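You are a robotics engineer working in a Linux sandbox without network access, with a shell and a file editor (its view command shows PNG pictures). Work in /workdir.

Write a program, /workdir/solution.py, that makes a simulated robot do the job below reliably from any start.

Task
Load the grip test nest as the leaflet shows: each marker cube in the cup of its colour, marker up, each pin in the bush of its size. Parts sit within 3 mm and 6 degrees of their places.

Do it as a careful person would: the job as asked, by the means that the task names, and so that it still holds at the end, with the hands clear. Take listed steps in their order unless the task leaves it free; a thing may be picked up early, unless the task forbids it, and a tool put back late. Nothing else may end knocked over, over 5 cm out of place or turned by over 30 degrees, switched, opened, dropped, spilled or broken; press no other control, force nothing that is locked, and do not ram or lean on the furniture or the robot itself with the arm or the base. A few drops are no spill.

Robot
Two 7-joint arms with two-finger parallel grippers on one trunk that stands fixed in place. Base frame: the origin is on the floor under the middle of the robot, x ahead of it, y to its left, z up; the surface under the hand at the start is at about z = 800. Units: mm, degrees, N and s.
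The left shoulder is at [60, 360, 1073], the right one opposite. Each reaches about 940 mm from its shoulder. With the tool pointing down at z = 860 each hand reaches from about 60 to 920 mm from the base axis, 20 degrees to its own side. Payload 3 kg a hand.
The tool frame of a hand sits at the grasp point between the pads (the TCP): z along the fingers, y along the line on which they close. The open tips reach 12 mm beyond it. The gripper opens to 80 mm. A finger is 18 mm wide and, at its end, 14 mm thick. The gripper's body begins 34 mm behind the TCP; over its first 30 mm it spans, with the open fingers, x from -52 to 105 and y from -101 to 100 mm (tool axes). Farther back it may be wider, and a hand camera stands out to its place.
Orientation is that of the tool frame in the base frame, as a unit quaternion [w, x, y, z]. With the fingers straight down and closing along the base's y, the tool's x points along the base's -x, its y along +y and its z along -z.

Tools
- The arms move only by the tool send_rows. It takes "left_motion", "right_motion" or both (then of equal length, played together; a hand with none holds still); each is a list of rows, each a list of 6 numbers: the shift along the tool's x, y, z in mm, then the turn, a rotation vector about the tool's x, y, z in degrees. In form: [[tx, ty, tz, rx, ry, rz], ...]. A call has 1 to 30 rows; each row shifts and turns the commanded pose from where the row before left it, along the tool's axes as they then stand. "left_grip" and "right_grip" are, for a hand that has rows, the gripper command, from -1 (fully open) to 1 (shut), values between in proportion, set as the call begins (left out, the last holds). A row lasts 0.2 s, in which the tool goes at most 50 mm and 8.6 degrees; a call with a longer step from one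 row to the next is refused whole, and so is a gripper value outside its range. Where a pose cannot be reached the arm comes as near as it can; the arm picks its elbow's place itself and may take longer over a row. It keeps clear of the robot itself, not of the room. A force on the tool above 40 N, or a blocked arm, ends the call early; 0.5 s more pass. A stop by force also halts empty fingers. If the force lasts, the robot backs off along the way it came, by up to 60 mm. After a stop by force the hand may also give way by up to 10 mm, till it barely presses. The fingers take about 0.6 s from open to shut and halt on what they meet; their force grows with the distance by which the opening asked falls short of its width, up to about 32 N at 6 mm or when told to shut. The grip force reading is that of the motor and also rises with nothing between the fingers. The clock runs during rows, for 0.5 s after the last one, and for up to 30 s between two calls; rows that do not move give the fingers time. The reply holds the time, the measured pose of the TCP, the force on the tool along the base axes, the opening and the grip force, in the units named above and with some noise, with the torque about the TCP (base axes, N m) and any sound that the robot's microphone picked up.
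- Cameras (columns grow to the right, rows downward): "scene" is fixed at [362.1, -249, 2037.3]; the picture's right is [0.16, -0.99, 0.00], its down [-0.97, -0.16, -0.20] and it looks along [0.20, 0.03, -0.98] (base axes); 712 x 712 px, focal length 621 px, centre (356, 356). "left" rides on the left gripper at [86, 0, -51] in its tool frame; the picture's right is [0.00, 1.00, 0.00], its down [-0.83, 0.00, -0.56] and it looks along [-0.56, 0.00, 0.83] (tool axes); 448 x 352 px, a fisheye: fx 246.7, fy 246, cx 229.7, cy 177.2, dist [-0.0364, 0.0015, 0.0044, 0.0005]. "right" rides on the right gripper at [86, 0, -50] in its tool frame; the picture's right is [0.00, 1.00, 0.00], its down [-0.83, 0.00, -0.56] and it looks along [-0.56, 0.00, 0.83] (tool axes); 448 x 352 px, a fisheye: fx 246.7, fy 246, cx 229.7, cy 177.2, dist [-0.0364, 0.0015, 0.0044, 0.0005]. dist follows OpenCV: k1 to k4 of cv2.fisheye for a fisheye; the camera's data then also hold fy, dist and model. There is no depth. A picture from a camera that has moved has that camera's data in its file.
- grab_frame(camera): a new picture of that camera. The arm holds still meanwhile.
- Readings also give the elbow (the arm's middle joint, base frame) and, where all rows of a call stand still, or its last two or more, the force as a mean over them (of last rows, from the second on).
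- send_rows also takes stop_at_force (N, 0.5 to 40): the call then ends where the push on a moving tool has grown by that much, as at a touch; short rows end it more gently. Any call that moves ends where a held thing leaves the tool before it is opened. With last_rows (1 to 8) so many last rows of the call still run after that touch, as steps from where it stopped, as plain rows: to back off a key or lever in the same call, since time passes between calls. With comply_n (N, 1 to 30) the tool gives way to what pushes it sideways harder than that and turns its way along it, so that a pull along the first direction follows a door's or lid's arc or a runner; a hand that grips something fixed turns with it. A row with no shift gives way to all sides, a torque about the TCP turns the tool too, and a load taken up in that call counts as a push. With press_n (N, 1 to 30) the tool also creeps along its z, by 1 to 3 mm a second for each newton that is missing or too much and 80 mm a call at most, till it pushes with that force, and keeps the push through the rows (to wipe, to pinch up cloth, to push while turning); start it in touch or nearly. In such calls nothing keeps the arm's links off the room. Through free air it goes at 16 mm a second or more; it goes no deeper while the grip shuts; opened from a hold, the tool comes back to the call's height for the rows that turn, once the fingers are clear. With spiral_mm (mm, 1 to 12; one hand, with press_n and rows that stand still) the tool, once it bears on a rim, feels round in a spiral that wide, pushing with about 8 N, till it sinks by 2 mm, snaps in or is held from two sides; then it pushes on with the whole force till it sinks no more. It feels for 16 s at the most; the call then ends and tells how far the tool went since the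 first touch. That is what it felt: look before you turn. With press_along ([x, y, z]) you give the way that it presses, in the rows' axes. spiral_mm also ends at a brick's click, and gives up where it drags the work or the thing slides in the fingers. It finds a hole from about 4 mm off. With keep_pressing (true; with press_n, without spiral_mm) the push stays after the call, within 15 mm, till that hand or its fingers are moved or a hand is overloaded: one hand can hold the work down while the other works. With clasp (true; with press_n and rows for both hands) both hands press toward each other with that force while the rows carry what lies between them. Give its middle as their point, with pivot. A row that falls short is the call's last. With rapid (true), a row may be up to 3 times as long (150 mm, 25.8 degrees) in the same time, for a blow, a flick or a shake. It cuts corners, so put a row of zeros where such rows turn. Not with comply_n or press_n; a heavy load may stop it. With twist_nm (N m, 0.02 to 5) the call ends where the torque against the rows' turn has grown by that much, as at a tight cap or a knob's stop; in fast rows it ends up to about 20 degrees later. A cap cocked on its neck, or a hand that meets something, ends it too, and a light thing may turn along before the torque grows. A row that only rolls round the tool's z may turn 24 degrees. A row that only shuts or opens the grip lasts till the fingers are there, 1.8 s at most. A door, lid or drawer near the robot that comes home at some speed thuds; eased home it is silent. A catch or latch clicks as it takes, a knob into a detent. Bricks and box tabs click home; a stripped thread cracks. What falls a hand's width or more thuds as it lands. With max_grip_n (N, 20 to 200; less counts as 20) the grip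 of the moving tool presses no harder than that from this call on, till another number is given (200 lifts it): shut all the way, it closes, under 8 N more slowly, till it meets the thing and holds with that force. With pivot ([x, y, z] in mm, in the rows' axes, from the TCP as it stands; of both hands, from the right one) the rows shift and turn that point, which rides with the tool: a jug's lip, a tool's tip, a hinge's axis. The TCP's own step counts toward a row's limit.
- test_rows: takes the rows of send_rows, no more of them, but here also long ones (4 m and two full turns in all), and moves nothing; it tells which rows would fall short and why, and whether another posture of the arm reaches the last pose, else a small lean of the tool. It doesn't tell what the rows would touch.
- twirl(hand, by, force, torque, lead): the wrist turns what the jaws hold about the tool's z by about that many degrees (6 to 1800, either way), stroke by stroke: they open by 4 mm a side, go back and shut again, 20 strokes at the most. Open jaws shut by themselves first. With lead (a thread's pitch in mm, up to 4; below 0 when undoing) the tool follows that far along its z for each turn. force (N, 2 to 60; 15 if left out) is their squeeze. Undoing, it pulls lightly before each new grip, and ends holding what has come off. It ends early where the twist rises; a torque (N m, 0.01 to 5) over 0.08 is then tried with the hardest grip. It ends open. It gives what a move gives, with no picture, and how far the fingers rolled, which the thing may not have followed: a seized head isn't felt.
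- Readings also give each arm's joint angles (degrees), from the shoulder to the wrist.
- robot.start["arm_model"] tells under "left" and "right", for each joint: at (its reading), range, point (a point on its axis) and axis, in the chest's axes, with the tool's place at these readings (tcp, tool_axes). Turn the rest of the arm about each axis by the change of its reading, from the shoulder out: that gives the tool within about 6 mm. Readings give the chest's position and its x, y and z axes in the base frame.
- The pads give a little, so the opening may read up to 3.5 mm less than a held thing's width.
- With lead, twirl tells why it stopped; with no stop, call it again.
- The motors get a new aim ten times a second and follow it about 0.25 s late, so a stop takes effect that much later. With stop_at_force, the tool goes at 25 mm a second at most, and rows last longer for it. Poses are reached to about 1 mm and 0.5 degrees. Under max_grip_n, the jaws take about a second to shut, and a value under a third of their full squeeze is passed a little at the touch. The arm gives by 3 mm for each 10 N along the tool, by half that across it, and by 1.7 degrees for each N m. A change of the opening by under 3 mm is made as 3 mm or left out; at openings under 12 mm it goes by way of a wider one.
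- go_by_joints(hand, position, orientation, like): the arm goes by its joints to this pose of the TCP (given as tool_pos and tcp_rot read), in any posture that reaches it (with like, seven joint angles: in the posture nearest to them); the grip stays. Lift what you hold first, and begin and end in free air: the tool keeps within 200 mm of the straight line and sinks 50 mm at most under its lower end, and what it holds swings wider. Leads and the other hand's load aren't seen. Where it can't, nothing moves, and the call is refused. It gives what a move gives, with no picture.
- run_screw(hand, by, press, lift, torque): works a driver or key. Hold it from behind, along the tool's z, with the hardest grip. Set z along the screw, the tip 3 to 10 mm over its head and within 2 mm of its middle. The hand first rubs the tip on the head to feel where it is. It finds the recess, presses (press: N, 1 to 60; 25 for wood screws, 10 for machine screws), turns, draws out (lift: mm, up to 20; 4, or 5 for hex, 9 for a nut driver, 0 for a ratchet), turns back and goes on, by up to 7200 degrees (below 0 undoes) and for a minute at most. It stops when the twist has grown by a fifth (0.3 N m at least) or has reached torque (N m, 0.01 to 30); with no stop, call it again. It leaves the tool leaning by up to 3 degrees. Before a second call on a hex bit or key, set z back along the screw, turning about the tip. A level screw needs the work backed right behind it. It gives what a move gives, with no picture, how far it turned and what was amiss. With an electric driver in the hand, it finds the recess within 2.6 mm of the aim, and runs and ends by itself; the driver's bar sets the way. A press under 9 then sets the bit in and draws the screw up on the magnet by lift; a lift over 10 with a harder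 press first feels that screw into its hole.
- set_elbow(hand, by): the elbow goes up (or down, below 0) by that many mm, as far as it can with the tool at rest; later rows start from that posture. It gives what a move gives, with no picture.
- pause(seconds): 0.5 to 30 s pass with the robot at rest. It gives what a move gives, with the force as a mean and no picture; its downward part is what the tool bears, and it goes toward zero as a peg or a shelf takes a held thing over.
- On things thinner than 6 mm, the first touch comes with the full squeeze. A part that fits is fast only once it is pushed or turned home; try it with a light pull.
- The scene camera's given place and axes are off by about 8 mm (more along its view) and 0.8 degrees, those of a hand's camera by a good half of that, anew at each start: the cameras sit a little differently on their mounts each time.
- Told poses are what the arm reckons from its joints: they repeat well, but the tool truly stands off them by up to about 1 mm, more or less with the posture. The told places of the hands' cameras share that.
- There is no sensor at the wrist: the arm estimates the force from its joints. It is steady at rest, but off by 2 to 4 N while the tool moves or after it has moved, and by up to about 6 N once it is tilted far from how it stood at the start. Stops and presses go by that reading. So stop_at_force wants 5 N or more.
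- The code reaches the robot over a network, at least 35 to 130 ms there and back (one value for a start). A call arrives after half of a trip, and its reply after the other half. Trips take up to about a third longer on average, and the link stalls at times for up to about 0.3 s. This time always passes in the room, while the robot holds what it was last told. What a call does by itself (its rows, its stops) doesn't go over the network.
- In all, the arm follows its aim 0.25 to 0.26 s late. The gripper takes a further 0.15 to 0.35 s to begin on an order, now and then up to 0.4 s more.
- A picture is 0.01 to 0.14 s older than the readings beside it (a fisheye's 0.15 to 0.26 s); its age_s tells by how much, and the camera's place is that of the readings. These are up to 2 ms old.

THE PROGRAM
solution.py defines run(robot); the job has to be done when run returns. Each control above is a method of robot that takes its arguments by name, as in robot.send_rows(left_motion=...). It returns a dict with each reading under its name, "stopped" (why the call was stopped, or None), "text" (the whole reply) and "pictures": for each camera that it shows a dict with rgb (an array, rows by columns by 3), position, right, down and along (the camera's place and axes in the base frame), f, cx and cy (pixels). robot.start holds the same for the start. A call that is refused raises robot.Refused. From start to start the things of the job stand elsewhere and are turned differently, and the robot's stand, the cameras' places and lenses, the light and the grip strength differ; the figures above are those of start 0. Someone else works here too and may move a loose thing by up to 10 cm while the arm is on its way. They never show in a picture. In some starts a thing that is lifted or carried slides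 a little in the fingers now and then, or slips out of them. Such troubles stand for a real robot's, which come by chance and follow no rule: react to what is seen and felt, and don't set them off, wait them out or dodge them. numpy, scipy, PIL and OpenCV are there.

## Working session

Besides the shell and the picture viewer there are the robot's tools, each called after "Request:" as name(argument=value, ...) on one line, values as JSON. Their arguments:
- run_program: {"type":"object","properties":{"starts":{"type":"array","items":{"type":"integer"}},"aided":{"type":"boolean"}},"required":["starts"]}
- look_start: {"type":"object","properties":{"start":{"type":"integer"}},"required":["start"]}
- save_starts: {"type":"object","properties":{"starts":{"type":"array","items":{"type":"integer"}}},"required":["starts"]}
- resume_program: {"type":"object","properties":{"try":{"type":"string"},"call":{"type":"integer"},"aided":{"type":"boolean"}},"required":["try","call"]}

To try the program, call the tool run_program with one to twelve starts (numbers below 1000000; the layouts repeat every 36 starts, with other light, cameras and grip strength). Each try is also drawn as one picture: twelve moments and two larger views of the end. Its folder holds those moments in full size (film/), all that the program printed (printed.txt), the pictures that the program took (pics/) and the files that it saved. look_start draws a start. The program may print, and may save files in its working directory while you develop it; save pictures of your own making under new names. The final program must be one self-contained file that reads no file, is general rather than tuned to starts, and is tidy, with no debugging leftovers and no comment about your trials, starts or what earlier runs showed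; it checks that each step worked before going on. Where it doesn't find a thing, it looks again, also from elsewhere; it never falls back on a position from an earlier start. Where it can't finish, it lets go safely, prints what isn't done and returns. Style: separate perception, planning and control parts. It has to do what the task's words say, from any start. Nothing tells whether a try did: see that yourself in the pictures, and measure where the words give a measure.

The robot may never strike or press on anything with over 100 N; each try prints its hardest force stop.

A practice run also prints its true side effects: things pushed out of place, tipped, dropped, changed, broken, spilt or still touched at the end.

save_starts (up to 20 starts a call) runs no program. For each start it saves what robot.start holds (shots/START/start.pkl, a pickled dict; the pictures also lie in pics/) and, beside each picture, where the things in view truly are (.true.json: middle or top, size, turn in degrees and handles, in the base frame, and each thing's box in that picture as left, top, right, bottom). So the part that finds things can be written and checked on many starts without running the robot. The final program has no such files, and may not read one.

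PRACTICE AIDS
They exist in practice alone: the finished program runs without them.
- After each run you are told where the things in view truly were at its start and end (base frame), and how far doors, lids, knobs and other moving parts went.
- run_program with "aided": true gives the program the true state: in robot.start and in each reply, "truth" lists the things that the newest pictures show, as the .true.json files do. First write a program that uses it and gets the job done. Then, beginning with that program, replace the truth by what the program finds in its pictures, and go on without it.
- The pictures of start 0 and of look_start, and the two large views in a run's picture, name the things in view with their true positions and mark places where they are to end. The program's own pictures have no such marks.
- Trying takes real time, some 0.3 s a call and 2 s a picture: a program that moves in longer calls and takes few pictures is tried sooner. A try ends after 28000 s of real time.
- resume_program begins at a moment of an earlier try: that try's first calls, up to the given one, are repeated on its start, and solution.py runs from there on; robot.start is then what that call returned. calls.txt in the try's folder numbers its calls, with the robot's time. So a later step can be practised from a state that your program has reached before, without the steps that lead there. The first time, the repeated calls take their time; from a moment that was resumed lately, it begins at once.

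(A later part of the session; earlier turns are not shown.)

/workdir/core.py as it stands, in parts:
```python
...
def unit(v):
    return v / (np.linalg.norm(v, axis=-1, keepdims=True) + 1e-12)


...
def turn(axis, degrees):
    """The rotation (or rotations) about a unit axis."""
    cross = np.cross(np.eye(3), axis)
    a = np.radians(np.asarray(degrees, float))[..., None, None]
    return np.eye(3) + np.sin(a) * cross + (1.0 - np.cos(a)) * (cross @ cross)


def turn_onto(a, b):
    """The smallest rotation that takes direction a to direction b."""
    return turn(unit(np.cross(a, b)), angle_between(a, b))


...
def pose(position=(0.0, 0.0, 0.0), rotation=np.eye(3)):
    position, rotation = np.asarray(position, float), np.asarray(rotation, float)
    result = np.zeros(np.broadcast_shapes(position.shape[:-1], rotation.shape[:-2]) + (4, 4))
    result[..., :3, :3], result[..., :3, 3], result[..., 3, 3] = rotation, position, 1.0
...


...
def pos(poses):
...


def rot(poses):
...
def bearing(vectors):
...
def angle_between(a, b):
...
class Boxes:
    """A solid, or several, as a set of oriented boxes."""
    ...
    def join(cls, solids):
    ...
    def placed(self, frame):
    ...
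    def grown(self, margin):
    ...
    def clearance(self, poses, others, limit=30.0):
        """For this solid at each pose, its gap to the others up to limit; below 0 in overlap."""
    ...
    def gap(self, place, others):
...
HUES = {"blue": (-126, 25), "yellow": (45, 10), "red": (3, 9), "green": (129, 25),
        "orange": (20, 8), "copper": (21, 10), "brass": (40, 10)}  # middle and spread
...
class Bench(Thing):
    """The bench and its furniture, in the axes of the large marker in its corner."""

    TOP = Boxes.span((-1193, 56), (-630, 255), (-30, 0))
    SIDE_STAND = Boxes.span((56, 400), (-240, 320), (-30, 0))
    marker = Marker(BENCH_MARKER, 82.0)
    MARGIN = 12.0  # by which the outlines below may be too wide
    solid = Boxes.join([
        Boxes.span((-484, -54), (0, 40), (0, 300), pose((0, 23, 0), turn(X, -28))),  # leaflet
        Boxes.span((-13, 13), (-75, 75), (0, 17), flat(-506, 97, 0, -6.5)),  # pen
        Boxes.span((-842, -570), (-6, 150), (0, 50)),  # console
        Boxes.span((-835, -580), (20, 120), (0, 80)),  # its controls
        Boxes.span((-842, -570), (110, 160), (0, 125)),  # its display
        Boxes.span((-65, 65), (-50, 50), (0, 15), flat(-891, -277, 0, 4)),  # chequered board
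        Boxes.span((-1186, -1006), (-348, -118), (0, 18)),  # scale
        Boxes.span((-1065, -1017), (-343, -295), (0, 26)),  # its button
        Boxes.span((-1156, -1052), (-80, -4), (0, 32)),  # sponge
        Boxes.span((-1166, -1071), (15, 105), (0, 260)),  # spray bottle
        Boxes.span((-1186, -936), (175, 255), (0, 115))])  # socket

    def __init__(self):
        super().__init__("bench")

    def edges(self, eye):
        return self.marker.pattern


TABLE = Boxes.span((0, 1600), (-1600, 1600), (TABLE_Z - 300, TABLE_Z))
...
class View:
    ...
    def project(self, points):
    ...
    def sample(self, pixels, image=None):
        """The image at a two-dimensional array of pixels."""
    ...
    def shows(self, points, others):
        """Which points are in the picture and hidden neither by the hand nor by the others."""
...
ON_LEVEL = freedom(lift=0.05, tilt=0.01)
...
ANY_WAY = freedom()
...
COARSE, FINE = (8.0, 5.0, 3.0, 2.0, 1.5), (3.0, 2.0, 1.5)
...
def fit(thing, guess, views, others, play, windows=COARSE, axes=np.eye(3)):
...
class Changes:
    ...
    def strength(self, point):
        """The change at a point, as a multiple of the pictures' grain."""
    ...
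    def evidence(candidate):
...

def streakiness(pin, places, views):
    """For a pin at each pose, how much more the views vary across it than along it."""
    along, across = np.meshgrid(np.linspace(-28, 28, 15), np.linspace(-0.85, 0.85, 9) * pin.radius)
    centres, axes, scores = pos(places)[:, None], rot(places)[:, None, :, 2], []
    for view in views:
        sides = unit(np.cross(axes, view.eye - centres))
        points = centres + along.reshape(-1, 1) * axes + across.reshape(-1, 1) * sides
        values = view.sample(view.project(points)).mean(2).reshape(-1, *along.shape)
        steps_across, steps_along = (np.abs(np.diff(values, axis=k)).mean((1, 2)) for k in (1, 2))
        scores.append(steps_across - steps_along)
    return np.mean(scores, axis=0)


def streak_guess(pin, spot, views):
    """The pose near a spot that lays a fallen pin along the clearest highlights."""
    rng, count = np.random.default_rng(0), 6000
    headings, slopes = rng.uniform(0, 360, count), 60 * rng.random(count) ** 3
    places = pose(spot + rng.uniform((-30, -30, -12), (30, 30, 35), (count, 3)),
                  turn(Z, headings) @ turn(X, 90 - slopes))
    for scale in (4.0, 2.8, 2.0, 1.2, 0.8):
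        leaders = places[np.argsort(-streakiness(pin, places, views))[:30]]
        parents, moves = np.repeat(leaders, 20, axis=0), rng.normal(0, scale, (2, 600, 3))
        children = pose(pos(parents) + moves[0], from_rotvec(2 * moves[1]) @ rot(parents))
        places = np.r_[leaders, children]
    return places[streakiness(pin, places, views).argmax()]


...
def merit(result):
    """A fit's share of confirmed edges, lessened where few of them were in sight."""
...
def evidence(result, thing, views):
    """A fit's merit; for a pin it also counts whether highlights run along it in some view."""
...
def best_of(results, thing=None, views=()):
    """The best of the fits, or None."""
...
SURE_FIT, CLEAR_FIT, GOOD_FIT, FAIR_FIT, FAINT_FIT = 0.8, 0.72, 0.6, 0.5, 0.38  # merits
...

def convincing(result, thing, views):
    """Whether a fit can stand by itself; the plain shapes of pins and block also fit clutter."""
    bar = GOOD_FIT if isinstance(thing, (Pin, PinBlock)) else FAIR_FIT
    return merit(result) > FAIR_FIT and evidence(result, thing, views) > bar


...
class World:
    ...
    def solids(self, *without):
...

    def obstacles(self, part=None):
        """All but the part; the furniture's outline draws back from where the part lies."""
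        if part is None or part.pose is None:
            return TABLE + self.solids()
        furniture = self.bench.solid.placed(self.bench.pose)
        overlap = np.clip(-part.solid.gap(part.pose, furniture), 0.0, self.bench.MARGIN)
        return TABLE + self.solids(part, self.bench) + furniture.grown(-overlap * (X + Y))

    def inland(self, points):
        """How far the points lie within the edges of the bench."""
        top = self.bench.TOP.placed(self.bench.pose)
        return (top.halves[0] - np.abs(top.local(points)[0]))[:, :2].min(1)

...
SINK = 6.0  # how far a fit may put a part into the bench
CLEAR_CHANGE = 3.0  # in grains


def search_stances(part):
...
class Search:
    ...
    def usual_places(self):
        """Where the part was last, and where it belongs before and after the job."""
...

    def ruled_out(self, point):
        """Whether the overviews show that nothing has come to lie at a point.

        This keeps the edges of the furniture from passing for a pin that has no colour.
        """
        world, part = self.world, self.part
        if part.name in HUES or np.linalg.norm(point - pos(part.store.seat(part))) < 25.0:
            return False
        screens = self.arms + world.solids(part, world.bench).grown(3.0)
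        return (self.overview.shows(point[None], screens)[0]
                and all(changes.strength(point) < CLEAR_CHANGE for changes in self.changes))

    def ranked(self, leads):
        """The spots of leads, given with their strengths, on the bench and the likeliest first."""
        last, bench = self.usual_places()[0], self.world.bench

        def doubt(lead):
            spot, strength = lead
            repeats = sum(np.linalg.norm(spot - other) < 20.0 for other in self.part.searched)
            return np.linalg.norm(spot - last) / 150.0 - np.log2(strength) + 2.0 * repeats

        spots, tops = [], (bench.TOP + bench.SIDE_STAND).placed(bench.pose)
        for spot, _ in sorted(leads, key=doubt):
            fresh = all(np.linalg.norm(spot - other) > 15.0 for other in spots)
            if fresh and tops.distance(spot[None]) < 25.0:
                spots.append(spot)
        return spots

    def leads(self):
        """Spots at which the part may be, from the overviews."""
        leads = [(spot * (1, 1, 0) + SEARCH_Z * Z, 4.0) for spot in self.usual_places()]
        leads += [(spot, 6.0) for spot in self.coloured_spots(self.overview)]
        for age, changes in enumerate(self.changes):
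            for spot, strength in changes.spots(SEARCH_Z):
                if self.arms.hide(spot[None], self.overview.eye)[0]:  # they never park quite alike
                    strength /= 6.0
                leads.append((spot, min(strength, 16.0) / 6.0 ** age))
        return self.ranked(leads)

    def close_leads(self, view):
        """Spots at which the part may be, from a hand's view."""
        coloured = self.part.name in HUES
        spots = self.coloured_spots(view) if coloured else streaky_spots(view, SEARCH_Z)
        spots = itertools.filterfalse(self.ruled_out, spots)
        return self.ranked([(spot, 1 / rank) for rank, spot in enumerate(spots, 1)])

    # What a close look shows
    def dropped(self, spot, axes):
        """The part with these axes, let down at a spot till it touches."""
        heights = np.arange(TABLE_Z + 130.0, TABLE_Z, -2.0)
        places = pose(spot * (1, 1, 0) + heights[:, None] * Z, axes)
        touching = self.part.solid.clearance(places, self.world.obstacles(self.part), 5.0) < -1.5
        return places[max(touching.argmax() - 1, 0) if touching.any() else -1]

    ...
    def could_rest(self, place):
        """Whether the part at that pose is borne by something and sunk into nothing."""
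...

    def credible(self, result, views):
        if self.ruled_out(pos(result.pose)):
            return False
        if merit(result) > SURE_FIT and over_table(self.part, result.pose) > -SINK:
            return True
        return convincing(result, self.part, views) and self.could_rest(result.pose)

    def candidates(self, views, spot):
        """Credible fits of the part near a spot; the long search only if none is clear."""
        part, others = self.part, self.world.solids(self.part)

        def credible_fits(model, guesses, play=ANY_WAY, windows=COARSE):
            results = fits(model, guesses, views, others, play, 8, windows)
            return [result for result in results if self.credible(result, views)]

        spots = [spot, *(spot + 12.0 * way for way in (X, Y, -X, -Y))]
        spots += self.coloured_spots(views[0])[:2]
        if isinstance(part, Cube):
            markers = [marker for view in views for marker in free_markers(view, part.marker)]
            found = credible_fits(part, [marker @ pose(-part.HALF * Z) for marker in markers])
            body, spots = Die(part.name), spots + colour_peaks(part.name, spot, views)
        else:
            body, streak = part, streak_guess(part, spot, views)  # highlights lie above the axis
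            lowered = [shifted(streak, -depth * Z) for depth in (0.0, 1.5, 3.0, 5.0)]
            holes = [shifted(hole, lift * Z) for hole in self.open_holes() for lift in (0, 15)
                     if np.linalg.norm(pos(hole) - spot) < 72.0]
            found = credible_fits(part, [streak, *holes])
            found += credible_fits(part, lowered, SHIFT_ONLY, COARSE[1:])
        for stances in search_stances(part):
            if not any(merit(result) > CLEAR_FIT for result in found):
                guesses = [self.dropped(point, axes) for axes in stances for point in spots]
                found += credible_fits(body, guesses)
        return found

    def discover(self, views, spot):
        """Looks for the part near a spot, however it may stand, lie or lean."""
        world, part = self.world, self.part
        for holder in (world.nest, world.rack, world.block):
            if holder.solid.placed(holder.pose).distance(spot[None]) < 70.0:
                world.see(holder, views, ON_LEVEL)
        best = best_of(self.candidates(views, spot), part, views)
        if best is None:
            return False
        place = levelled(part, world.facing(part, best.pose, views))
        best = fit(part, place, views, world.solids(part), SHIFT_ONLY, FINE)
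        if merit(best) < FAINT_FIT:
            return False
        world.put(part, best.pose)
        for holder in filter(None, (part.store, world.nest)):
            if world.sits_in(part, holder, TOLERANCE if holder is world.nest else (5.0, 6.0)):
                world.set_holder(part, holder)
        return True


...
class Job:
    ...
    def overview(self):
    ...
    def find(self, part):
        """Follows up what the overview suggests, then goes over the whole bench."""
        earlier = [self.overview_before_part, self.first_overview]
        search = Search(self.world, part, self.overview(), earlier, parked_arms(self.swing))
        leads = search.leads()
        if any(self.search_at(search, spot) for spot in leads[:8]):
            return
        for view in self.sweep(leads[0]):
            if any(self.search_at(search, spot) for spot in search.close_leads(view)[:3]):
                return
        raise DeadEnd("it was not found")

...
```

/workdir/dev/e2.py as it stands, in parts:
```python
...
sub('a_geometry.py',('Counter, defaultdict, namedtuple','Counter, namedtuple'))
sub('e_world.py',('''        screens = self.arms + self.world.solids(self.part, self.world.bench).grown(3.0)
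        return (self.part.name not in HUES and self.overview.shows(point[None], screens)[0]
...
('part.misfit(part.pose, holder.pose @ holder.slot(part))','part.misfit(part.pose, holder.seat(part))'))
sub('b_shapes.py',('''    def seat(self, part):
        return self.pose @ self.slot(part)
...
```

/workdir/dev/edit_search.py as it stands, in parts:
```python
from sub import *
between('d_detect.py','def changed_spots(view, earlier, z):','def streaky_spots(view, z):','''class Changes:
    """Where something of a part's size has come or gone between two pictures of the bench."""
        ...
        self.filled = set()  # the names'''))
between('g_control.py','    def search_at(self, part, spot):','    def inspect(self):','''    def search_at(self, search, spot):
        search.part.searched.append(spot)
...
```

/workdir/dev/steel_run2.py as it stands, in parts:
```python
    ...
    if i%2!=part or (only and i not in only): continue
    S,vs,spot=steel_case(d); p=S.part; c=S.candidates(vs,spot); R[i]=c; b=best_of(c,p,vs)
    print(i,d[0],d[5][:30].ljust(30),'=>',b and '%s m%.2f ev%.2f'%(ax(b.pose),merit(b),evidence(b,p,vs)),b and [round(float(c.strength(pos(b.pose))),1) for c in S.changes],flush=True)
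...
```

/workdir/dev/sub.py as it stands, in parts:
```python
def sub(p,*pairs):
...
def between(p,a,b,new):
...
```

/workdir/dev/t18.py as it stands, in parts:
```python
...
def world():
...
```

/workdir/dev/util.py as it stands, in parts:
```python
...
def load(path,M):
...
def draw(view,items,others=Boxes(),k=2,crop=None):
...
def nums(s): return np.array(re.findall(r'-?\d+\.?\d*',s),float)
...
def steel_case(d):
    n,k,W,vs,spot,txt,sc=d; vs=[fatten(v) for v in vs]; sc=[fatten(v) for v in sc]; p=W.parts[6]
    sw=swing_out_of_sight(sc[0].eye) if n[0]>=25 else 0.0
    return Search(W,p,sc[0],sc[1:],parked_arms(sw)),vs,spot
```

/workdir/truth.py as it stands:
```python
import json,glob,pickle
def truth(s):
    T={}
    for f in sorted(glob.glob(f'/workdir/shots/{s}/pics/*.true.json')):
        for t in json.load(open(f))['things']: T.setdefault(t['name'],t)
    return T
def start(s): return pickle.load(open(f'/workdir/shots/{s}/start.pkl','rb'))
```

```bash
cd /workdir/dev && cat > l3.py <<'EOF'
from util import *
D=pickle.load(open('/tmp/steel2.pkl','rb')); R={**pickle.load(open('/tmp/steel_a0.pkl','rb')),**pickle.load(open('/tmp/steel_a1.pkl','rb'))}
def streak2(pin, places, views):
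    stations = np.r_[-44, -38, np.linspace(-28, 28, 15), 38, 44]
    along, across = np.meshgrid(stations, np.linspace(-0.85, 0.85, 9) * pin.radius)
    centres, axes, scores = pos(places)[:, None], rot(places)[:, None, :, 2], []
    for view in views:
        sides = unit(np.cross(axes, view.eye - centres))
        points = centres + along.reshape(-1, 1) * axes + across.reshape(-1, 1) * sides
        values = view.sample(view.project(points)).mean(2).reshape(-1, *along.shape)
        before, lines, after = np.split(np.diff(values, axis=1), [2, -2], axis=2)
        mean = lines.mean(2)
        carried = [np.clip(end.mean(2) * np.sign(mean), 0, np.abs(mean)).mean(1) for end in (before, after)]
        scores.append(np.abs(lines).mean((1, 2)) - np.abs(np.diff(values[..., 2:-2], axis=2)).mean((1, 2)) - np.maximum(*carried))
    return np.mean(scores, axis=0)
TRUE={0,1,2,3,9,10,12,13,14,16,17,18,20,21,22,23,24,25,26,27,38,57,59,60,62,63}
for i in sorted(R):
    S,vs,spot=steel_case(D[i]); p=S.part; b=best_of(R[i],p,vs); items=[]
    if b: items.append(('T' if i in TRUE else 'F',b))
    elif 41<=i<=54 and D[i][5].startswith('True'):
        x=nums(D[i][5]); items.append(('F',fit(p,pose(x[:3],turn(Z,x[3])@turn(X,x[4])),vs,S.world.solids(p),ANY_WAY,FINE)))
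    if i in (64,67,72,73): items.append(('T',fit(p,pose((871,141.5,806.5),turn(Z,171)@turn(X,90)),vs,S.world.solids(p),ON_LEVEL)))
    for lab,b in items:
        a=np.array([streakiness(p,b.pose[None],[v])[0] for v in vs]); c=np.array([streak2(p,b.pose[None],[v])[0] for v in vs])
        print(i,lab,'m%.2f'%merit(b),(a*100).round(1),(c*100).round(1),'ev %.2f -> %.2f'%(merit(b)+2*a.max(),merit(b)+2*c.max()))
    for v in vs+D[i][6]: v.image=None
EOF
export OMP_NUM_THREADS=1 OPENBLAS_NUM_THREADS=1; timeout 300 python l3.py | sort -k2,2 -s
```

```text
6 F m0.70 [0.5 0.3 0.3] [-0.3 -0.1 -0.1] ev 0.71 -> 0.70
32 F m0.57 [-5.5  9.7  6.4] [-10.6  -0.5  -0.5] ev 0.76 -> 0.56
41 F m0.59 [-16.7  -4.5   1.8] [-17.2  -5.1  -0.6] ev 0.63 -> 0.58
42 F m0.63 [4.6 4.2 4.4] [ 0.2 -0.9 -0.3] ev 0.72 -> 0.63
43 F m0.60 [7.1 3.3 0.8] [ 0.3 -2.1 -0.8] ev 0.75 -> 0.61
44 F m0.77 [-3.3 -6.3 -5.3] [ -8.7 -12.9 -10.1] ev 0.70 -> 0.60
45 F m0.48 [ 8.7  1.2 -4. ] [-3.8 -5.6 -6.9] ev 0.66 -> 0.41
46 F m0.40 [0.5 6.5 8. ] [-0.8 -0.   0.7] ev 0.56 -> 0.42
47 F m0.55 [2.3 3.3 3.4] [-2.  -1.9 -0.7] ev 0.62 -> 0.54
48 F m0.82 [3.6 3.5 2.7] [0.8 2.1 1. ] ev 0.89 -> 0.86
49 F m0.64 [-0.1  1.5 -0.1] [-0.5 -0.7 -0.2] ev 0.67 -> 0.64
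50 F m0.53 [3.1 3.8 7.3] [-0.8 -1.  -0.7] ev 0.68 -> 0.52
51 F m0.73 [0.9 9.  4.3] [-0.6 -0.3  2. ] ev 0.91 -> 0.77
52 F m0.69 [ 0.6  1.6 -0.7] [-0.3  0.9 -2.2] ev 0.72 -> 0.70
53 F m0.53 [-7.1 15.2  0.2] [-10.4   4.9  -2.3] ev 0.83 -> 0.62
54 F m0.46 [0.4 0.8 0. ] [-0.5 -0.4 -0.5] ev 0.48 -> 0.45
64 F m0.71 [9.9 9.6 9.7] [3.3 2.1 2.1] ev 0.91 -> 0.78
66 F m0.54 [1.8 3.8 3.3] [-2.4  0.1 -0.2] ev 0.62 -> 0.54
67 F m0.58 [9.  6.2 6.8] [ 0.8 -2.6  0.5] ev 0.76 -> 0.59
69 F m0.56 [ 3.9  0.7 -2. ] [ 2.9 -0.3 -2.6] ev 0.64 -> 0.62
72 F m0.61 [3.4 2.6 3.6] [-0.5 -0.7 -0.5] ev 0.68 -> 0.60
73 F m0.56 [9.6 6.7 7.3] [ 0.5 -2.2  0.4] ev 0.75 -> 0.57
74 F m0.54 [5.3 5.9 2.1] [ 4.1 -0.6  1.9] ev 0.66 -> 0.63
75 F m0.56 [ 2.9  3.  -4. ] [-0.4  1.5 -4.5] ev 0.62 -> 0.59
76 F m0.56 [ 3.6  1.8 -5. ] [-0.4  0.8 -5.7] ev 0.63 -> 0.57
77 F m0.51 [-13.4 -10.9  17.9] [-14.4 -13.2  11. ] ev 0.87 -> 0.73
78 F m0.53 [-11.3 -10.1  20. ] [-12.4 -10.8  13.6] ev 0.92 -> 0.80
79 F m0.50 [8.7 6.7 5.5] [-0.2  0.5 -0.6] ev 0.68 -> 0.51
0 T m0.69 [ 1.  -1.5 -0.5] [-0.3 -2.4 -1.1] ev 0.71 -> 0.68
1 T m0.68 [-1.8  1.4 -0.4] [-3.3 -0.6 -0.9] ev 0.71 -> 0.67
2 T m0.76 [ 0.8 -0.2 -0.7] [-2. -5. -1.] ev 0.78 -> 0.74
3 T m0.79 [ 0.7 -1.1 -1.8] [-2.3 -3.2 -2. ] ev 0.81 -> 0.75
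9 T m0.78 [-1.7  0.1 -2.4] [-2.7 -0.5 -3. ] ev 0.78 -> 0.77
10 T m0.75 [10.6 13.8 11.6] [ 9.8 13.5 11.4] ev 1.03 -> 1.02
12 T m0.80 [8.5 6.2 3.5] [6.8 5.1 2.5] ev 0.97 -> 0.94
13 T m0.70 [9.3 6.  5.2] [8.8 5.8 5. ] ev 0.88 -> 0.88
14 T m0.62 [10.9  5.1  7.9] [7.9 4.1 3.6] ev 0.84 -> 0.78
16 T m0.55 [13.8  5.4 10.1] [10.1  4.1  4.7] ev 0.82 -> 0.75
17 T m0.61 [ 8.9  5.4 10.2] [5.3 5.  4.1] ev 0.82 -> 0.72
18 T m0.65 [9.1 5.2 8.1] [6.  3.3 4. ] ev 0.83 -> 0.77
20 T m0.68 [ 0.7 -0.4  7.1] [ 0.2 -1.   6.7] ev 0.82 -> 0.81
21 T m0.93 [-3.  -2.2 -2.3] [-3.1 -2.6 -2.7] ev 0.88 -> 0.87
22 T m0.65 [ 8.1 10.3 13.5] [ 7.8  9.7 13.1] ev 0.92 -> 0.92
23 T m0.88 [-2.8 -1.2 -1.3] [-3.2 -1.6 -2.4] ev 0.86 -> 0.85
24 T m0.57 [2.8 3.2 7.7] [1.  2.8 7.6] ev 0.72 -> 0.72
25 T m0.75 [4.3 9.7 5.4] [3.6 8.7 4.2] ev 0.94 -> 0.92
26 T m0.73 [ 0.8  0.7 -2.3] [-3.  -1.1 -3.2] ev 0.74 -> 0.71
27 T m0.71 [11.3 16.2  7.1] [11.1 14.9  0.9] ev 1.04 -> 1.01
38 T m0.78 [8.7 6.3 8.4] [8.2 6.  8. ] ev 0.95 -> 0.94
57 T m0.52 [-23.6 -10.    6.5] [-24.7 -10.6   1.1] ev 0.65 -> 0.54
59 T m0.54 [-18.4  10.2   1.8] [-19.8   8.6  -1.2] ev 0.74 -> 0.71
60 T m0.57 [-19.    9.7   2. ] [-20.6   9.1  -1.6] ev 0.76 -> 0.75
62 T m0.56 [5.8 6.2 6.1] [4.9 6.1 5.8] ev 0.68 -> 0.68
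63 T m0.80 [-1.4 -1.2 -1.2] [-2.3 -2.  -1.6] ev 0.78 -> 0.77
64 T m0.66 [5.1 7.3 2.9] [3.7 5.2 0.7] ev 0.81 -> 0.76
67 T m0.67 [5.1 7.8 2.8] [3.7 6.  0.4] ev 0.83 -> 0.80
72 T m0.53 [6.2 7.6 3.3] [5.3 6.5 2.3] ev 0.69 -> 0.66
73 T m0.68 [5.  6.7 2.7] [3.3 5.3 0.7] ev 0.81 -> 0.78
```

```bash
cd /workdir/dev && grep -n "bench\.\(solid\|MARGIN\)\|MARGIN" ../src/*.py; grep -n "def grown" -A6 ../src/a_geometry.py; cat > e3.py <<'EOF'
from sub import *
between('d_detect.py','def streakiness(pin, places, views):','def streak_guess(','''def streakiness(pin, places, views):
    """For a pin at each pose, how clearly the views show lines that run along it and no farther."""
    along, across = np.meshgrid(np.r_[-44, -38, -28:29:4, 38, 44],
                                np.linspace(-0.85, 0.85, 9) * pin.radius)
    centres, axes, scores = pos(places)[:, None], rot(places)[:, None, :, 2], []
    for view in views:
        sides = unit(np.cross(axes, view.eye - centres))
        points = centres + along.reshape(-1, 1) * axes + across.reshape(-1, 1) * sides
        values = view.sample(view.project(points)).mean(2).reshape(-1, *along.shape)
        before, lines, after = np.split(np.diff(values, axis=1), [2, -2], axis=2)
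        profile = lines.mean(2)
        going_on = np.maximum(*(np.clip(end.mean(2) * np.sign(profile), 0, np.abs(profile)).mean(1)
                                for end in (before, after)))
        breaks = np.abs(np.diff(values[..., 2:-2], axis=2)).mean((1, 2))
        scores.append(np.abs(lines).mean((1, 2)) - breaks - going_on)
    return np.mean(scores, axis=0)


''')
sub('b_shapes.py',('''    MARGIN = 12.0  # by which the outlines below may be too wide
    solid = Boxes.join([''','''    MARGIN = 12.0  # by which the outlines below may be too wide
    OUTLINES = Boxes.join(['''),('''(0, 115))])  # socket
''','''(0, 115))])  # socket
    solid = OUTLINES.grown(-0.7 * MARGIN * (X + Y))
'''))
between('e_world.py','    def obstacles(self, part=None):','    def inland(','''    def obstacles(self, part=None):
        """All but the part; the furniture's outlines draw back from where the part lies."""
        if self.bench.pose is None:
            return TABLE + self.solids()
        furniture = self.bench.OUTLINES.placed(self.bench.pose)
        if part is not None and part.pose is not None:
            overlap = np.clip(-part.solid.gap(part.pose, furniture), 0.0, self.bench.MARGIN)
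            furniture = furniture.grown(-overlap * (X + Y))
        return TABLE + self.solids(part, self.bench) + furniture

''')
between('e_world.py','    def ruled_out(self, point):','    def ranked(','''    def change_at(self, point):
        """How clearly the overviews show that something has come to lie at a point.

        The earlier ones only count once the latest has led nowhere.
        """
        count = 1 if len(self.part.searched) <= LEADS_PER_SEARCH else None
        return max(changes.strength(point) for changes in self.changes[:count])

    def ruled_out(self, point):
        """Whether a point is in plain sight and unchanged; any edge may pass for a steel pin."""
        world, part = self.world, self.part
        if part.name in HUES or np.linalg.norm(self.usual_places() - point, axis=1).min() < 25.0:
            return False
        screens = self.arms + world.solids(part, world.bench).grown(3.0)
        return self.overview.shows(point[None], screens)[0] and self.change_at(point) < CLEAR_CHANGE

''')
sub('e_world.py',('''CLEAR_CHANGE = 3.0  # in grains
''','''CLEAR_CHANGE = 3.0  # in grains
LEADS_PER_SEARCH, LEADS_PER_VIEW = 8, 3
'''),('''        return self.ranked(leads)
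''','''        return self.ranked(leads)[:LEADS_PER_SEARCH]
'''),('''        return self.ranked([(spot, 1 / rank) for rank, spot in enumerate(spots, 1)])
''','''        leads = [(spot, 1 / rank) for rank, spot in enumerate(spots, 1)]
        return self.ranked(leads)[:LEADS_PER_VIEW]
'''),('''        touching = self.part.solid.clearance(places, self.world.obstacles(self.part), 5.0) < -1.5
''','''        below = TABLE + self.world.solids(self.part)
        touching = self.part.solid.clearance(places, below, 5.0) < -1.5
'''),('''    def candidates(self, views, spot):''','''    def promise(self, result, views):
        change = np.clip(self.change_at(pos(result.pose)), CLEAR_CHANGE, 4 * CLEAR_CHANGE)
        return evidence(result, self.part, views) + 0.04 * np.log2(change)

    def candidates(self, views, spot):'''),
('''        best = best_of(self.candidates(views, spot), part, views)
        if best is None:
            return False
''','''        candidates = self.candidates(views, spot)
        if not candidates:
            return False
        best = max(candidates, key=lambda result: self.promise(result, views))
'''))
sub('g_control.py',('leads[:8]','leads'),('search.close_leads(view)[:3]','search.close_leads(view)'))
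EOF
python e3.py; cd ..; ./build.sh none; awk 'length>100' core.py; cd dev; sed -i 's/b=best_of(c,p,vs)/b=max(c,key=lambda r:S.promise(r,vs),default=None)/' steel_run2.py; sed -i 's/p=W.parts\[6\]$/p=W.parts[6]; p.searched=[]/' util.py; tail -4 util.py
export OMP_NUM_THREADS=1 OPENBLAS_NUM_THREADS=1; (timeout 560 python steel_run2.py 0 b > /tmp/o0.txt & timeout 560 python steel_run2.py 1 b > /tmp/o1.txt; wait); cat /tmp/o0.txt /tmp/o1.txt | sort -n | grep -v "None None" | cut -c1-10,43-; cat /tmp/o0.txt /tmp/o1.txt | sort -n | grep "None None" | cut -d' ' -f1 | xargs
```

```text
../src/b_shapes.py:351:    MARGIN = 12.0  # by which the outlines below may be too wide
../src/e_world.py:75:        furniture = self.bench.solid.placed(self.bench.pose)
../src/e_world.py:76:        overlap = np.clip(-part.solid.gap(part.pose, furniture), 0.0, self.bench.MARGIN)
145:    def grown(self, margin):
146-        return Boxes(self.frames, self.halves + margin)
147-
148-    def local(self, points):
149-        """The points in the axes of each box: boxes by points by 3."""
150-        return (points[None] - pos(self.frames)[:, None]) @ rot(self.frames)
151-
def steel_case(d):
    n,k,W,vs,spot,txt,sc=d; vs=[fatten(v) for v in vs]; sc=[fatten(v) for v in sc]; p=W.parts[6]; p.searched=[]
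    sw=swing_out_of_sight(sc[0].eye) if n[0]>=25 else 0.0
    return Search(W,p,sc[0],sc[1:],parked_arms(sw)),vs,spot
0 (8, 30) > [ 719. -529.  829.] head 106 slope 88 m0.69 ev0.68 [4.0, 4.0]
1 (9, 101)=> [840. 244. 837.] head   8 slope 85 m0.68 ev0.67 [4.5, 11.6]
2 (9, 106)=> [670. 163. 837.] head 113 slope 88 m0.76 ev0.74 [6.3, 5.2]
3 (9, 106)=> [671. 164. 836.] head  53 slope 88 m0.79 ev0.75 [6.5, 5.2]
4 (11, 2) > [587.  33. 825.] head  42 slope 13 m0.75 ev0.96 [37.2, 41.4]
6 (11, 2) > [813. 268. 839.] head 101 slope 13 m0.70 ev0.70 [6.4, 32.8]
9 (11, 9) > [ 620. -161.  838.] head  80 slope 90 m0.78 ev0.77 [21.3, 23.4]
10 (13, 13 => [501. -68. 806.] head 107 slope  2 m0.77 ev1.04 [31.4, 30.0]
12 (13, 2)=> [660. 196. 807.] head  45 slope  2 m0.79 ev0.93 [33.0, 31.9]
13 (13, 2)=> [717. 195. 809.] head  34 slope  3 m0.70 ev0.88 [28.4, 25.3]
14 (13, 2)=> [704. 330. 806.] head  96 slope  1 m0.66 ev0.82 [19.7, 17.9]
16 (13, 2)=> [700. 327. 813.] head  90 slope  8 m0.61 ev0.79 [19.8, 18.0]
17 (13, 2)=> [699. 328. 815.] head  89 slope 13 m0.50 ev0.65 [19.8, 18.0]
18 (13, 2)=> [699. 327. 812.] head  89 slope  8 m0.59 ev0.72 [19.7, 17.9]
20 (13, 21 => [708.  50. 824.] head 108 slope 16 m0.68 ev0.81 [17.4, 21.7]
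21 (13, 21 => [561. -65. 830.] head  50 slope 90 m0.93 ev0.87 [15.9, 15.3]
22 (16, 0)=> [738.  97. 805.] head 113 slope  3 m0.66 ev0.92 [24.5, 24.0]
23 (16, 0)=> [337. -36. 829.] head 157 slope 90 m0.88 ev0.85 [21.0, 21.1]
24 (16, 10 => [795. -49. 804.] head  36 slope  2 m0.56 ev0.77 [16.5, 16.5]
25 (17, 7)=> [633.  12. 828.] head 164 slope  1 m0.79 ev0.97 [28.4, 29.5]
26 (22, 17 => [779.  79. 835.] head 166 slope 87 m0.73 ev0.71 [3.2, 6.9]
27 (23, 12 => [ 646. -307.  814.] head  66 slope  0 m0.70 ev1.00 [20.9, 43.4]
38 (26, 3)=> [ 605. -517.  808.] head  43 slope  1 m0.80 ev0.96 [16.2, 15.7]
59 (28, 18 => [ 660. -434.  816.] head   3 slope  9 m0.54 ev0.71 [6.5, 21.6]
60 (28, 18 => [ 659. -434.  817.] head   2 slope  6 m0.57 ev0.75 [6.7, 21.1]
62 (28, 19 => [529.  76. 805.] head  62 slope  1 m0.58 ev0.70 [10.3, 10.1]
63 (28, 11 => [653. -47. 838.] head  63 slope 90 m0.80 ev0.77 [14.4, 17.6]
64 (28, 6)=> [871. 141. 806.] head  83 slope  2 m0.61 ev0.75 [13.2, 12.0]
66 (28, 6)=> [887.  78. 853.] head  87 slope  5 m0.60 ev0.65 [3.3, 3.2]
67 (28, 6)=> [871. 142. 807.] head  84 slope  2 m0.57 ev0.71 [13.1, 11.9]
72 (28, 6)=> [872. 143. 805.] head  84 slope  4 m0.59 ev0.71 [12.7, 11.5]
73 (28, 6)=> [872. 141. 806.] head  82 slope  1 m0.59 ev0.73 [13.1, 12.0]
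5 7 8 11 15 19 28 29 30 31 32 33 34 35 36 37 39 40 41 42 43 44 45 46 47 48 49 50 51 52 53 54 55 56 57 58 61 65 68 69 70 71 74 75 76 77 78 79
```

```bash
cd /workdir/dev && cat > l4.py <<'EOF'
from util import *
from PIL import Image
D=pickle.load(open('/tmp/steel2.pkl','rb')); R={**pickle.load(open('/tmp/steel_b0.pkl','rb')),**pickle.load(open('/tmp/steel_b1.pkl','rb'))}
def ax(T): a=rot(T)[:,2]; return '%s head %3.0f slope %2.0f'%(pos(T).round(),bearing(a)%180,90-angle_between(a*np.sign(a[2]+1e-9),Z))
def laid(p,T):
    a=unit(rot(T)[:,2]*(1,1,0)); return pose([*pos(T)[:2],800+p.radius],turn_onto(rot(T)[:,2],a)@rot(T))
ims=[]
for i in (14,16,17,18,24,20,59,4,62,64):
    S,vs,spot=steel_case(D[i]); p=S.part; o=S.world.solids(p); print('case',i)
    for r in sorted(R[i],key=lambda r:-evidence(r,p,vs))[:3]:
        q=fit(p,laid(p,r.pose),vs,o,ON_LEVEL)
        print('   ',ax(r.pose),'m%.2f ev%.2f'%(merit(r),evidence(r,p,vs)),'| laid',ax(q.pose),'m%.2f ev%.2f'%(merit(q),evidence(q,p,vs)),S.could_rest(q.pose))
    if i==17:
        b=best_of(R[i],p,vs); q=fit(p,pose((703,329.4,806.5),turn(Z,5)@turn(X,90)),vs,o,ON_LEVEL); print('true',ax(q.pose),merit(q),evidence(q,p,vs))
        for T in (b.pose,q.pose): ims.append(np.hstack([draw(v,[(p,T)],o,4,400) for v in vs]))
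Image.fromarray(np.vstack(ims)).save('/workdir/v/a.png')
EOF
export OMP_NUM_THREADS=1 OPENBLAS_NUM_THREADS=1; timeout 300 python l4.py
```

```text
case 14
    [704. 330. 806.] head  96 slope  1 m0.66 ev0.82 | laid [700. 330. 806.] head  88 slope  0 m0.53 ev0.62 True
    [703. 330. 807.] head  94 slope  2 m0.59 ev0.76 | laid [703. 330. 807.] head  94 slope  0 m0.57 ev0.72 True
    [703. 330. 807.] head  94 slope  2 m0.57 ev0.74 | laid [700. 330. 806.] head  88 slope  0 m0.53 ev0.59 True
case 16
    [700. 327. 813.] head  90 slope  8 m0.61 ev0.79 | laid [701. 325. 806.] head  91 slope  0 m0.33 ev0.52 True
    [700. 327. 813.] head  89 slope  8 m0.60 ev0.78 | laid [701. 325. 807.] head  91 slope  0 m0.33 ev0.50 True
    [700. 327. 813.] head  89 slope  8 m0.60 ev0.77 | laid [705. 330. 806.] head 101 slope  0 m0.34 ev0.45 True
case 17
    [699. 328. 815.] head  89 slope 13 m0.50 ev0.65 | laid [703. 329. 806.] head  96 slope  0 m0.62 ev0.76 True
    [692. 327. 822.] head 107 slope 26 m0.52 ev0.62 | laid [695. 330. 807.] head 102 slope  0 m0.41 ev0.38 True
true [703. 329. 806.] head  96 slope  0 0.6350905682727578 0.7868450965568307
case 18
    [699. 327. 812.] head  89 slope  8 m0.59 ev0.72 | laid [691. 329. 807.] head  69 slope  0 m0.36 ev0.14 True
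    [699. 328. 813.] head  89 slope  8 m0.57 ev0.72 | laid [703. 330. 806.] head  96 slope  0 m0.61 ev0.74 True
    [701. 329. 810.] head  89 slope  8 m0.54 ev0.67 | laid [705. 330. 807.] head 100 slope  0 m0.45 ev0.57 True
case 24
    [795. -49. 804.] head  36 slope  2 m0.56 ev0.77 | laid [793. -48. 806.] head  35 slope  0 m0.51 ev0.65 True
    [799. -55. 810.] head  35 slope  3 m0.57 ev0.72 | laid [800. -54. 807.] head  34 slope  0 m0.58 ev0.69 True
    [800. -54. 807.] head  32 slope  6 m0.57 ev0.68 | laid [800. -55. 807.] head  34 slope  0 m0.55 ev0.67 True
case 20
    [708.  50. 824.] head 108 slope 16 m0.68 ev0.81 | laid [704.  46. 807.] head 132 slope  0 m0.41 ev0.38 False
    [710.  51. 821.] head 119 slope 21 m0.60 ev0.76 | laid [725.  18. 806.] head 106 slope  0 m0.38 ev0.25 False
    [708.  49. 825.] head 119 slope 21 m0.56 ev0.73 | laid [705.  46. 806.] head 129 slope  0 m0.42 ev0.38 False
case 59
    [ 660. -434.  816.] head   3 slope  9 m0.54 ev0.71 | laid [ 664. -437.  806.] head   6 slope  0 m0.75 ev0.99 False
case 4
    [587.  33. 825.] head  42 slope 13 m0.75 ev0.96 | laid [588.  32. 806.] head  33 slope  0 m0.69 ev0.74 False
    [589.  34. 826.] head  43 slope 13 m0.68 ev0.91 | laid [589.  33. 806.] head  33 slope  0 m0.69 ev0.74 False
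    [588.  34. 825.] head  42 slope 13 m0.66 ev0.88 | laid [589.  33. 806.] head  33 slope  0 m0.65 ev0.71 False
case 62
    [529.  76. 805.] head  62 slope  1 m0.58 ev0.70 | laid [529.  76. 806.] head  62 slope  0 m0.53 ev0.66 True
    [529.  76. 806.] head  62 slope  1 m0.55 ev0.68 | laid [529.  76. 806.] head  62 slope  0 m0.53 ev0.66 True
    [529.  77. 807.] head  62 slope  1 m0.52 ev0.65 | laid [529.  76. 806.] head  62 slope  0 m0.55 ev0.68 True
case 64
    [871. 141. 806.] head  83 slope  2 m0.61 ev0.75 | laid [871. 141. 806.] head  82 slope  0 m0.60 ev0.74 True
    [871. 141. 806.] head  83 slope  2 m0.60 ev0.74 | laid [871. 141. 806.] head  82 slope  0 m0.61 ev0.75 True
    [871. 141. 806.] head  83 slope  2 m0.59 ev0.74 | laid [871. 141. 806.] head  82 slope  0 m0.60 ev0.74 True
```

View /workdir/v/a.png

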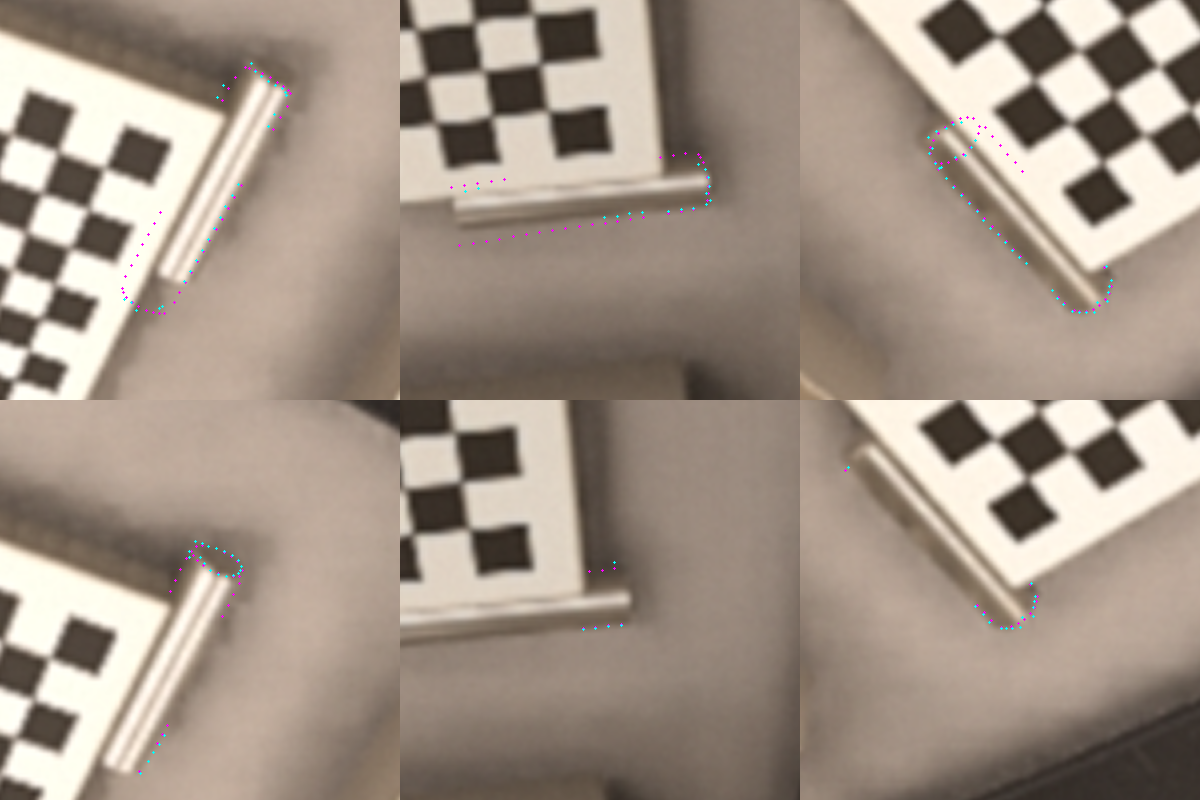

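```bash
cd /workdir && ls shots | head -50 | xargs; python - <<'EOF'
import json,glob
seen={}
for f in sorted(glob.glob('/workdir/shots/*/**/*.true.json',recursive=True)):
    d=json.load(open(f)); L=d if isinstance(d,list) else d.get('things',d)
    for t in (L if isinstance(L,list) else L.values()):
        if isinstance(t,dict): seen.setdefault(t.get('name'),(f,t))
for k,(f,t) in seen.items(): print(k,{a:b for a,b in t.items() if a not in('name','box')},f.split('/')[3])
EOF
```

```text
0 1 10 11 12 13 14 15 16 17 18 19 2 20 21 22 23 24 25 26 27 28 29 3 30 31 32 33 34 35 4 5 6 7 8 9
grip test nest {'centre': [617.0, -294.0, 827.0], 'size': [196.0, 250.0, 54.0], 'yaw': -102.0, 'tilt': 0, 'foot_top_z': [800.0, 854.0]} 0
blue marker cube {'centre': [707.0, -745.0, 819.0], 'size': [38.0, 38.0, 38.0], 'yaw': -93.0, 'tilt': 0, 'foot_top_z': [800.0, 838.0]} 0
green marker cube {'centre': [480.0, 24.0, 827.0], 'size': [38.0, 38.0, 38.0], 'yaw': -88.0, 'tilt': 0, 'foot_top_z': [808.0, 846.0]} 0
orange marker cube {'centre': [546.0, 27.0, 827.0], 'size': [38.0, 38.0, 38.0], 'yaw': -88.0, 'tilt': 0, 'foot_top_z': [808.0, 846.0]} 0
red marker cube {'centre': [478.0, 90.0, 827.0], 'size': [38.0, 38.0, 38.0], 'yaw': -89.0, 'tilt': 0, 'foot_top_z': [808.0, 846.0]} 0
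yellow marker cube {'centre': [544.0, 93.0, 827.0], 'size': [38.0, 38.0, 38.0], 'yaw': -89.0, 'tilt': 0, 'foot_top_z': [808.0, 846.0]} 0
copper pin {'centre': [779.0, 248.0, 836.0], 'size': [21.0, 21.0, 60.0], 'yaw': -118.0, 'tilt': 0, 'foot_top_z': [806.0, 866.0]} 0
steel pin {'centre': [799.0, 286.0, 836.0], 'size': [13.0, 13.0, 60.0], 'yaw': -118.0, 'tilt': 0, 'foot_top_z': [806.0, 866.0]} 0
brass pin {'centre': [818.0, 323.0, 836.0], 'size': [17.0, 17.0, 60.0], 'yaw': -118.0, 'tilt': 0, 'foot_top_z': [806.0, 866.0]} 0
chequered calibration board {'centre': [555.0, 285.0, 807.0], 'size': [120.0, 90.0, 15.0], 'yaw': -86.0, 'tilt': 0, 'foot_top_z': [800.0, 815.0]} 0
blank sheet {'centre': [642.0, -278.0, 800.0], 'corners': [[790.0, -383.0, 800.0], [790.0, -173.0, 800.0], [493.0, -173.0, 800.0], [493.0, -383.0, 800.0]], 'top_z': 801.0, 'own_corners': [[493.0, -173.0, 800.0], [493.0, -383.0, 800.0], [790.0, -383.0, 800.0], [790.0, -173.0, 800.0]], 'lies_open': 1.0} 0
parts scale tare button {'centre': [514.0, 435.0, 819.0], 'handles': [[514.0, 435.0, 821.0]], 'moves': 'slides', 'axis': [0.0, 0.0, -1.0], 'now': -0.0, 'shut_open': [0.0, 2.0]} 0
parts scale {'centre': [600.0, 490.0, 809.0], 'size': [170.0, 220.0, 18.0], 'yaw': -90.0, 'tilt': 0, 'foot_top_z': [800.0, 818.0]} 0
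pin block {'centre': [799.0, 286.0, 815.0], 'size': [130.0, 50.0, 30.0], 'yaw': -118.0, 'tilt': 0, 'foot_top_z': [800.0, 830.0]} 0
cube rack {'centre': [513.0, 26.0, 811.0], 'size': [220.0, 154.0, 22.0], 'yaw': -88.0, 'tilt': 0, 'foot_top_z': [800.0, 822.0]} 0
red stop button {'centre': [885.0, 195.0, 870.0], 'handles': [[885.0, 195.0, 879.0]], 'moves': 'slides', 'axis': [0.0, 0.0, -1.0], 'now': 0.0, 'shut_open': [0.0, 8.0]} 0
drop area sheet {'centre': [687.0, -651.0, 800.0], 'corners': [[835.0, -756.0, 800.0], [835.0, -546.0, 800.0], [538.0, -546.0, 800.0], [538.0, -756.0, 800.0]], 'top_z': 801.0, 'own_corners': [[538.0, -546.0, 800.0], [538.0, -756.0, 800.0], [835.0, -756.0, 800.0], [835.0, -546.0, 800.0]], 'lies_open': 1.0} 1
console power switch {'centre': [882.0, 10.0, 853.0], 'handles': [[883.0, 10.0, 858.0]], 'moves': 'turns', 'axis': [0.0, 1.0, 0.0], 'pivot': [882.0, 10.0, 852.0], 'now': 12.0, 'shut_open': [-12.0, 12.0]} 15
scan button {'centre': [878.0, 40.0, 852.0], 'handles': [[878.0, 40.0, 856.0]], 'moves': 'slides', 'axis': [0.0, 0.0, -1.0], 'now': -0.0, 'shut_open': [0.0, 3.0]} 17
sponge {'centre': [890.0, 450.0, 816.0], 'corners': [[926.0, 410.0, 803.0], [914.0, 498.0, 803.0], [854.0, 490.0, 817.0], [867.0, 401.0, 829.0]], 'top_z': 832.0} 21
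nest leaflet {'centre': [961.0, -287.0, 933.0], 'size': [420.0, 193.0, 265.0], 'yaw': -90.0, 'tilt': 0, 'foot_top_z': [800.0, 1065.0]} 8
clear button {'centre': [928.0, 114.0, 852.0], 'handles': [[928.0, 114.0, 856.0]], 'moves': 'slides', 'axis': [0.0, 0.0, -1.0], 'now': -0.0, 'shut_open': [0.0, 3.0]} 8
```

```bash
cd /workdir/dev && cat > e4b.py <<'EOF'
from sub import *
sub('e_world.py',('''def convincing(result, thing, views):
    """Whether a fit can stand by itself; the plain shapes of pins and block also fit clutter."""
    bar = GOOD_FIT if isinstance(thing, (Pin, PinBlock)) else FAIR_FIT
    return merit(result) > FAIR_FIT and evidence(result, thing, views) > bar
''','''def convincing(result, thing, views, support=0.0):
    """Whether a fit can be believed; the plain shapes of pins and block also fit clutter."""
    bar = GOOD_FIT if isinstance(thing, (Pin, PinBlock)) else FAIR_FIT
    return merit(result) > FAIR_FIT and evidence(result, thing, views) + support > bar
'''),('''    def promise(self, result, views):
        change = np.clip(self.change_at(pos(result.pose)), CLEAR_CHANGE, 4 * CLEAR_CHANGE)
        return evidence(result, self.part, views) + 0.04 * np.log2(change)

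''',''),('''    def credible(self, result, views):
''','''    def support(self, result):
        """What a change in the overview adds to the evidence for a fit."""
        return 0.07 * np.log2(np.clip(self.change_at(pos(result.pose)) / CLEAR_CHANGE, 1.0, 4.0))

    def credible(self, result, views):
'''),('''        return convincing(result, self.part, views) and self.could_rest(result.pose)
''','''        return (convincing(result, self.part, views, self.support(result))
                and self.could_rest(result.pose))
'''),('key=lambda result: self.promise(result, views))','key=lambda found: evidence(found, part, views) + self.support(found))'))
EOF
python e4b.py; cd ..; ./build.sh none; awk 'length>100' core.py; cd dev; sed -i 's/S.promise(r,vs)/evidence(r,p,vs)+S.support(r)/' steel_run2.py; cat t_disc.py | head -40
export OMP_NUM_THREADS=1 OPENBLAS_NUM_THREADS=1; C="5 7 8 11 15 19 28 29 30 34 35 36 37 39 40 55 56 57 58 61 65 68 69 70 71 74 75 76 77 78 79"; (timeout 560 python steel_run2.py 0 c $C > /tmp/o0.txt & timeout 560 python steel_run2.py 1 c $C > /tmp/o1.txt; wait); cat /tmp/o0.txt /tmp/o1.txt | sort -n | grep -v "None None"
```

```text
"""replays the discover calls of a recorded run"""
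from util import *
import time
def replay(n,want,limit):
    V,M=load_rec(n); L=loglines(n); W=World(); P={p.name:p for p in W.parts}; T={t.name:t for t in W.fixtures+W.parts}; pics=[]; done=0; cur=None
    for l in L:
        m=re.match(r'#(\d+) pic (\w+)',l)
        if m: pics.append(int(m.group(1)))
        m=re.match(r'\s+sight (.+?) \d \[(.*?)\] y(\S+) t(\S+)',l)
        if m and T[m.group(1)] in W.fixtures and (V[pics[-1]].cam!='scene' or T[m.group(1)].pose is None or m.group(1)=='bench'): W.put(T[m.group(1)],flat(*nums(m.group(2))[:2],800,float(m.group(3))))
        m=re.match(r'\s+CHECK (\w+) \[',l)
        if m: P[m.group(1)].pose=W.nest.seat(P[m.group(1)]); W.set_holder(P[m.group(1)],W.nest)
        m=re.match(r'PLACE (\w+)',l)
        if m: W.forget(P[m.group(1)])
        m=re.match(r'\s+DISCOVER (\w+) \[(.*?)\] (\d) (.*)',l)
        if m:
            p=P[m.group(1)]; W.forget(p)
            if want(p.name,m.group(4)) and done<limit:
                done+=1; t=time.time(); vs=[V[k] for k in pics[-int(m.group(3)):]]; r=W.discover(p,vs,nums(m.group(2)))
                print(n,p.name,re.sub(r'\s+',' ',m.group(4))[:52],'=>',r and '%s t%.0f m%.2f'%(pos(p.pose).round(),angle_between(rot(p.pose)[:,2],Z),merit(fit(p,p.pose,vs,W.solids(p),ON_LEVEL*.001,(1.5,)))),'%.0fs'%(time.time()-t),flush=True); W.forget(p)
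if __name__=='__main__':
    a=sys.argv[1]
    if a=='false': replay((11,2),lambda p,r:p=='steel' and r.startswith('True'),18)
    if a=='true':
        for n in ((9,101),(9,106),(10,104),(11,9)): replay(n,lambda p,r:r.startswith('True'),20)
    if a=='a': replay((9,101),lambda p,r:r.startswith('True'),20); replay((11,13),lambda p,r:p=='steel' and r.startswith('True'),3)
    if a=='b':
        import core; V,M=load_rec((11,2)); W=World(); p=W.parts[6]
        for t,P in zip(W.fixtures,(flat(931.7,-606,800,-90.1),flat(716.6,-290,800,-80.7),flat(617.7,29,800,-67.8),flat(792.4,291,800,-82.3))): W.put(t,P)
        for u in W.parts[:6]: u.pose=W.nest.seat(u); W.set_holder(u,W.nest)
        W.forget(p); p.whereabouts=np.array([554.,-4,911]); Ls=W.leads(p,V[309],[V[293],V[min(k for k in V if V[k].cam=='scene' and k>10)]],PARKED_ARMS,[]); print([x[:2].round().tolist() for x in Ls[:8]])
        vs=[V[k] for k in (312,315,318)]; print(W.discover(p,vs,Ls[0]),desc(p.pose),merit(fit(p,p.pose,vs,W.solids(p),ON_LEVEL*.001,(1.5,)))); pl=plan_transfer(W,p); print(pl.hand,pl.cost,pl.opening,pl.seated)
57 (28, 18) True [ 630.05 -445.06 836.82]  => [ 630. -445.  837.] head  67 slope 60 m0.52 ev0.54 [6.1, 6.6]
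```

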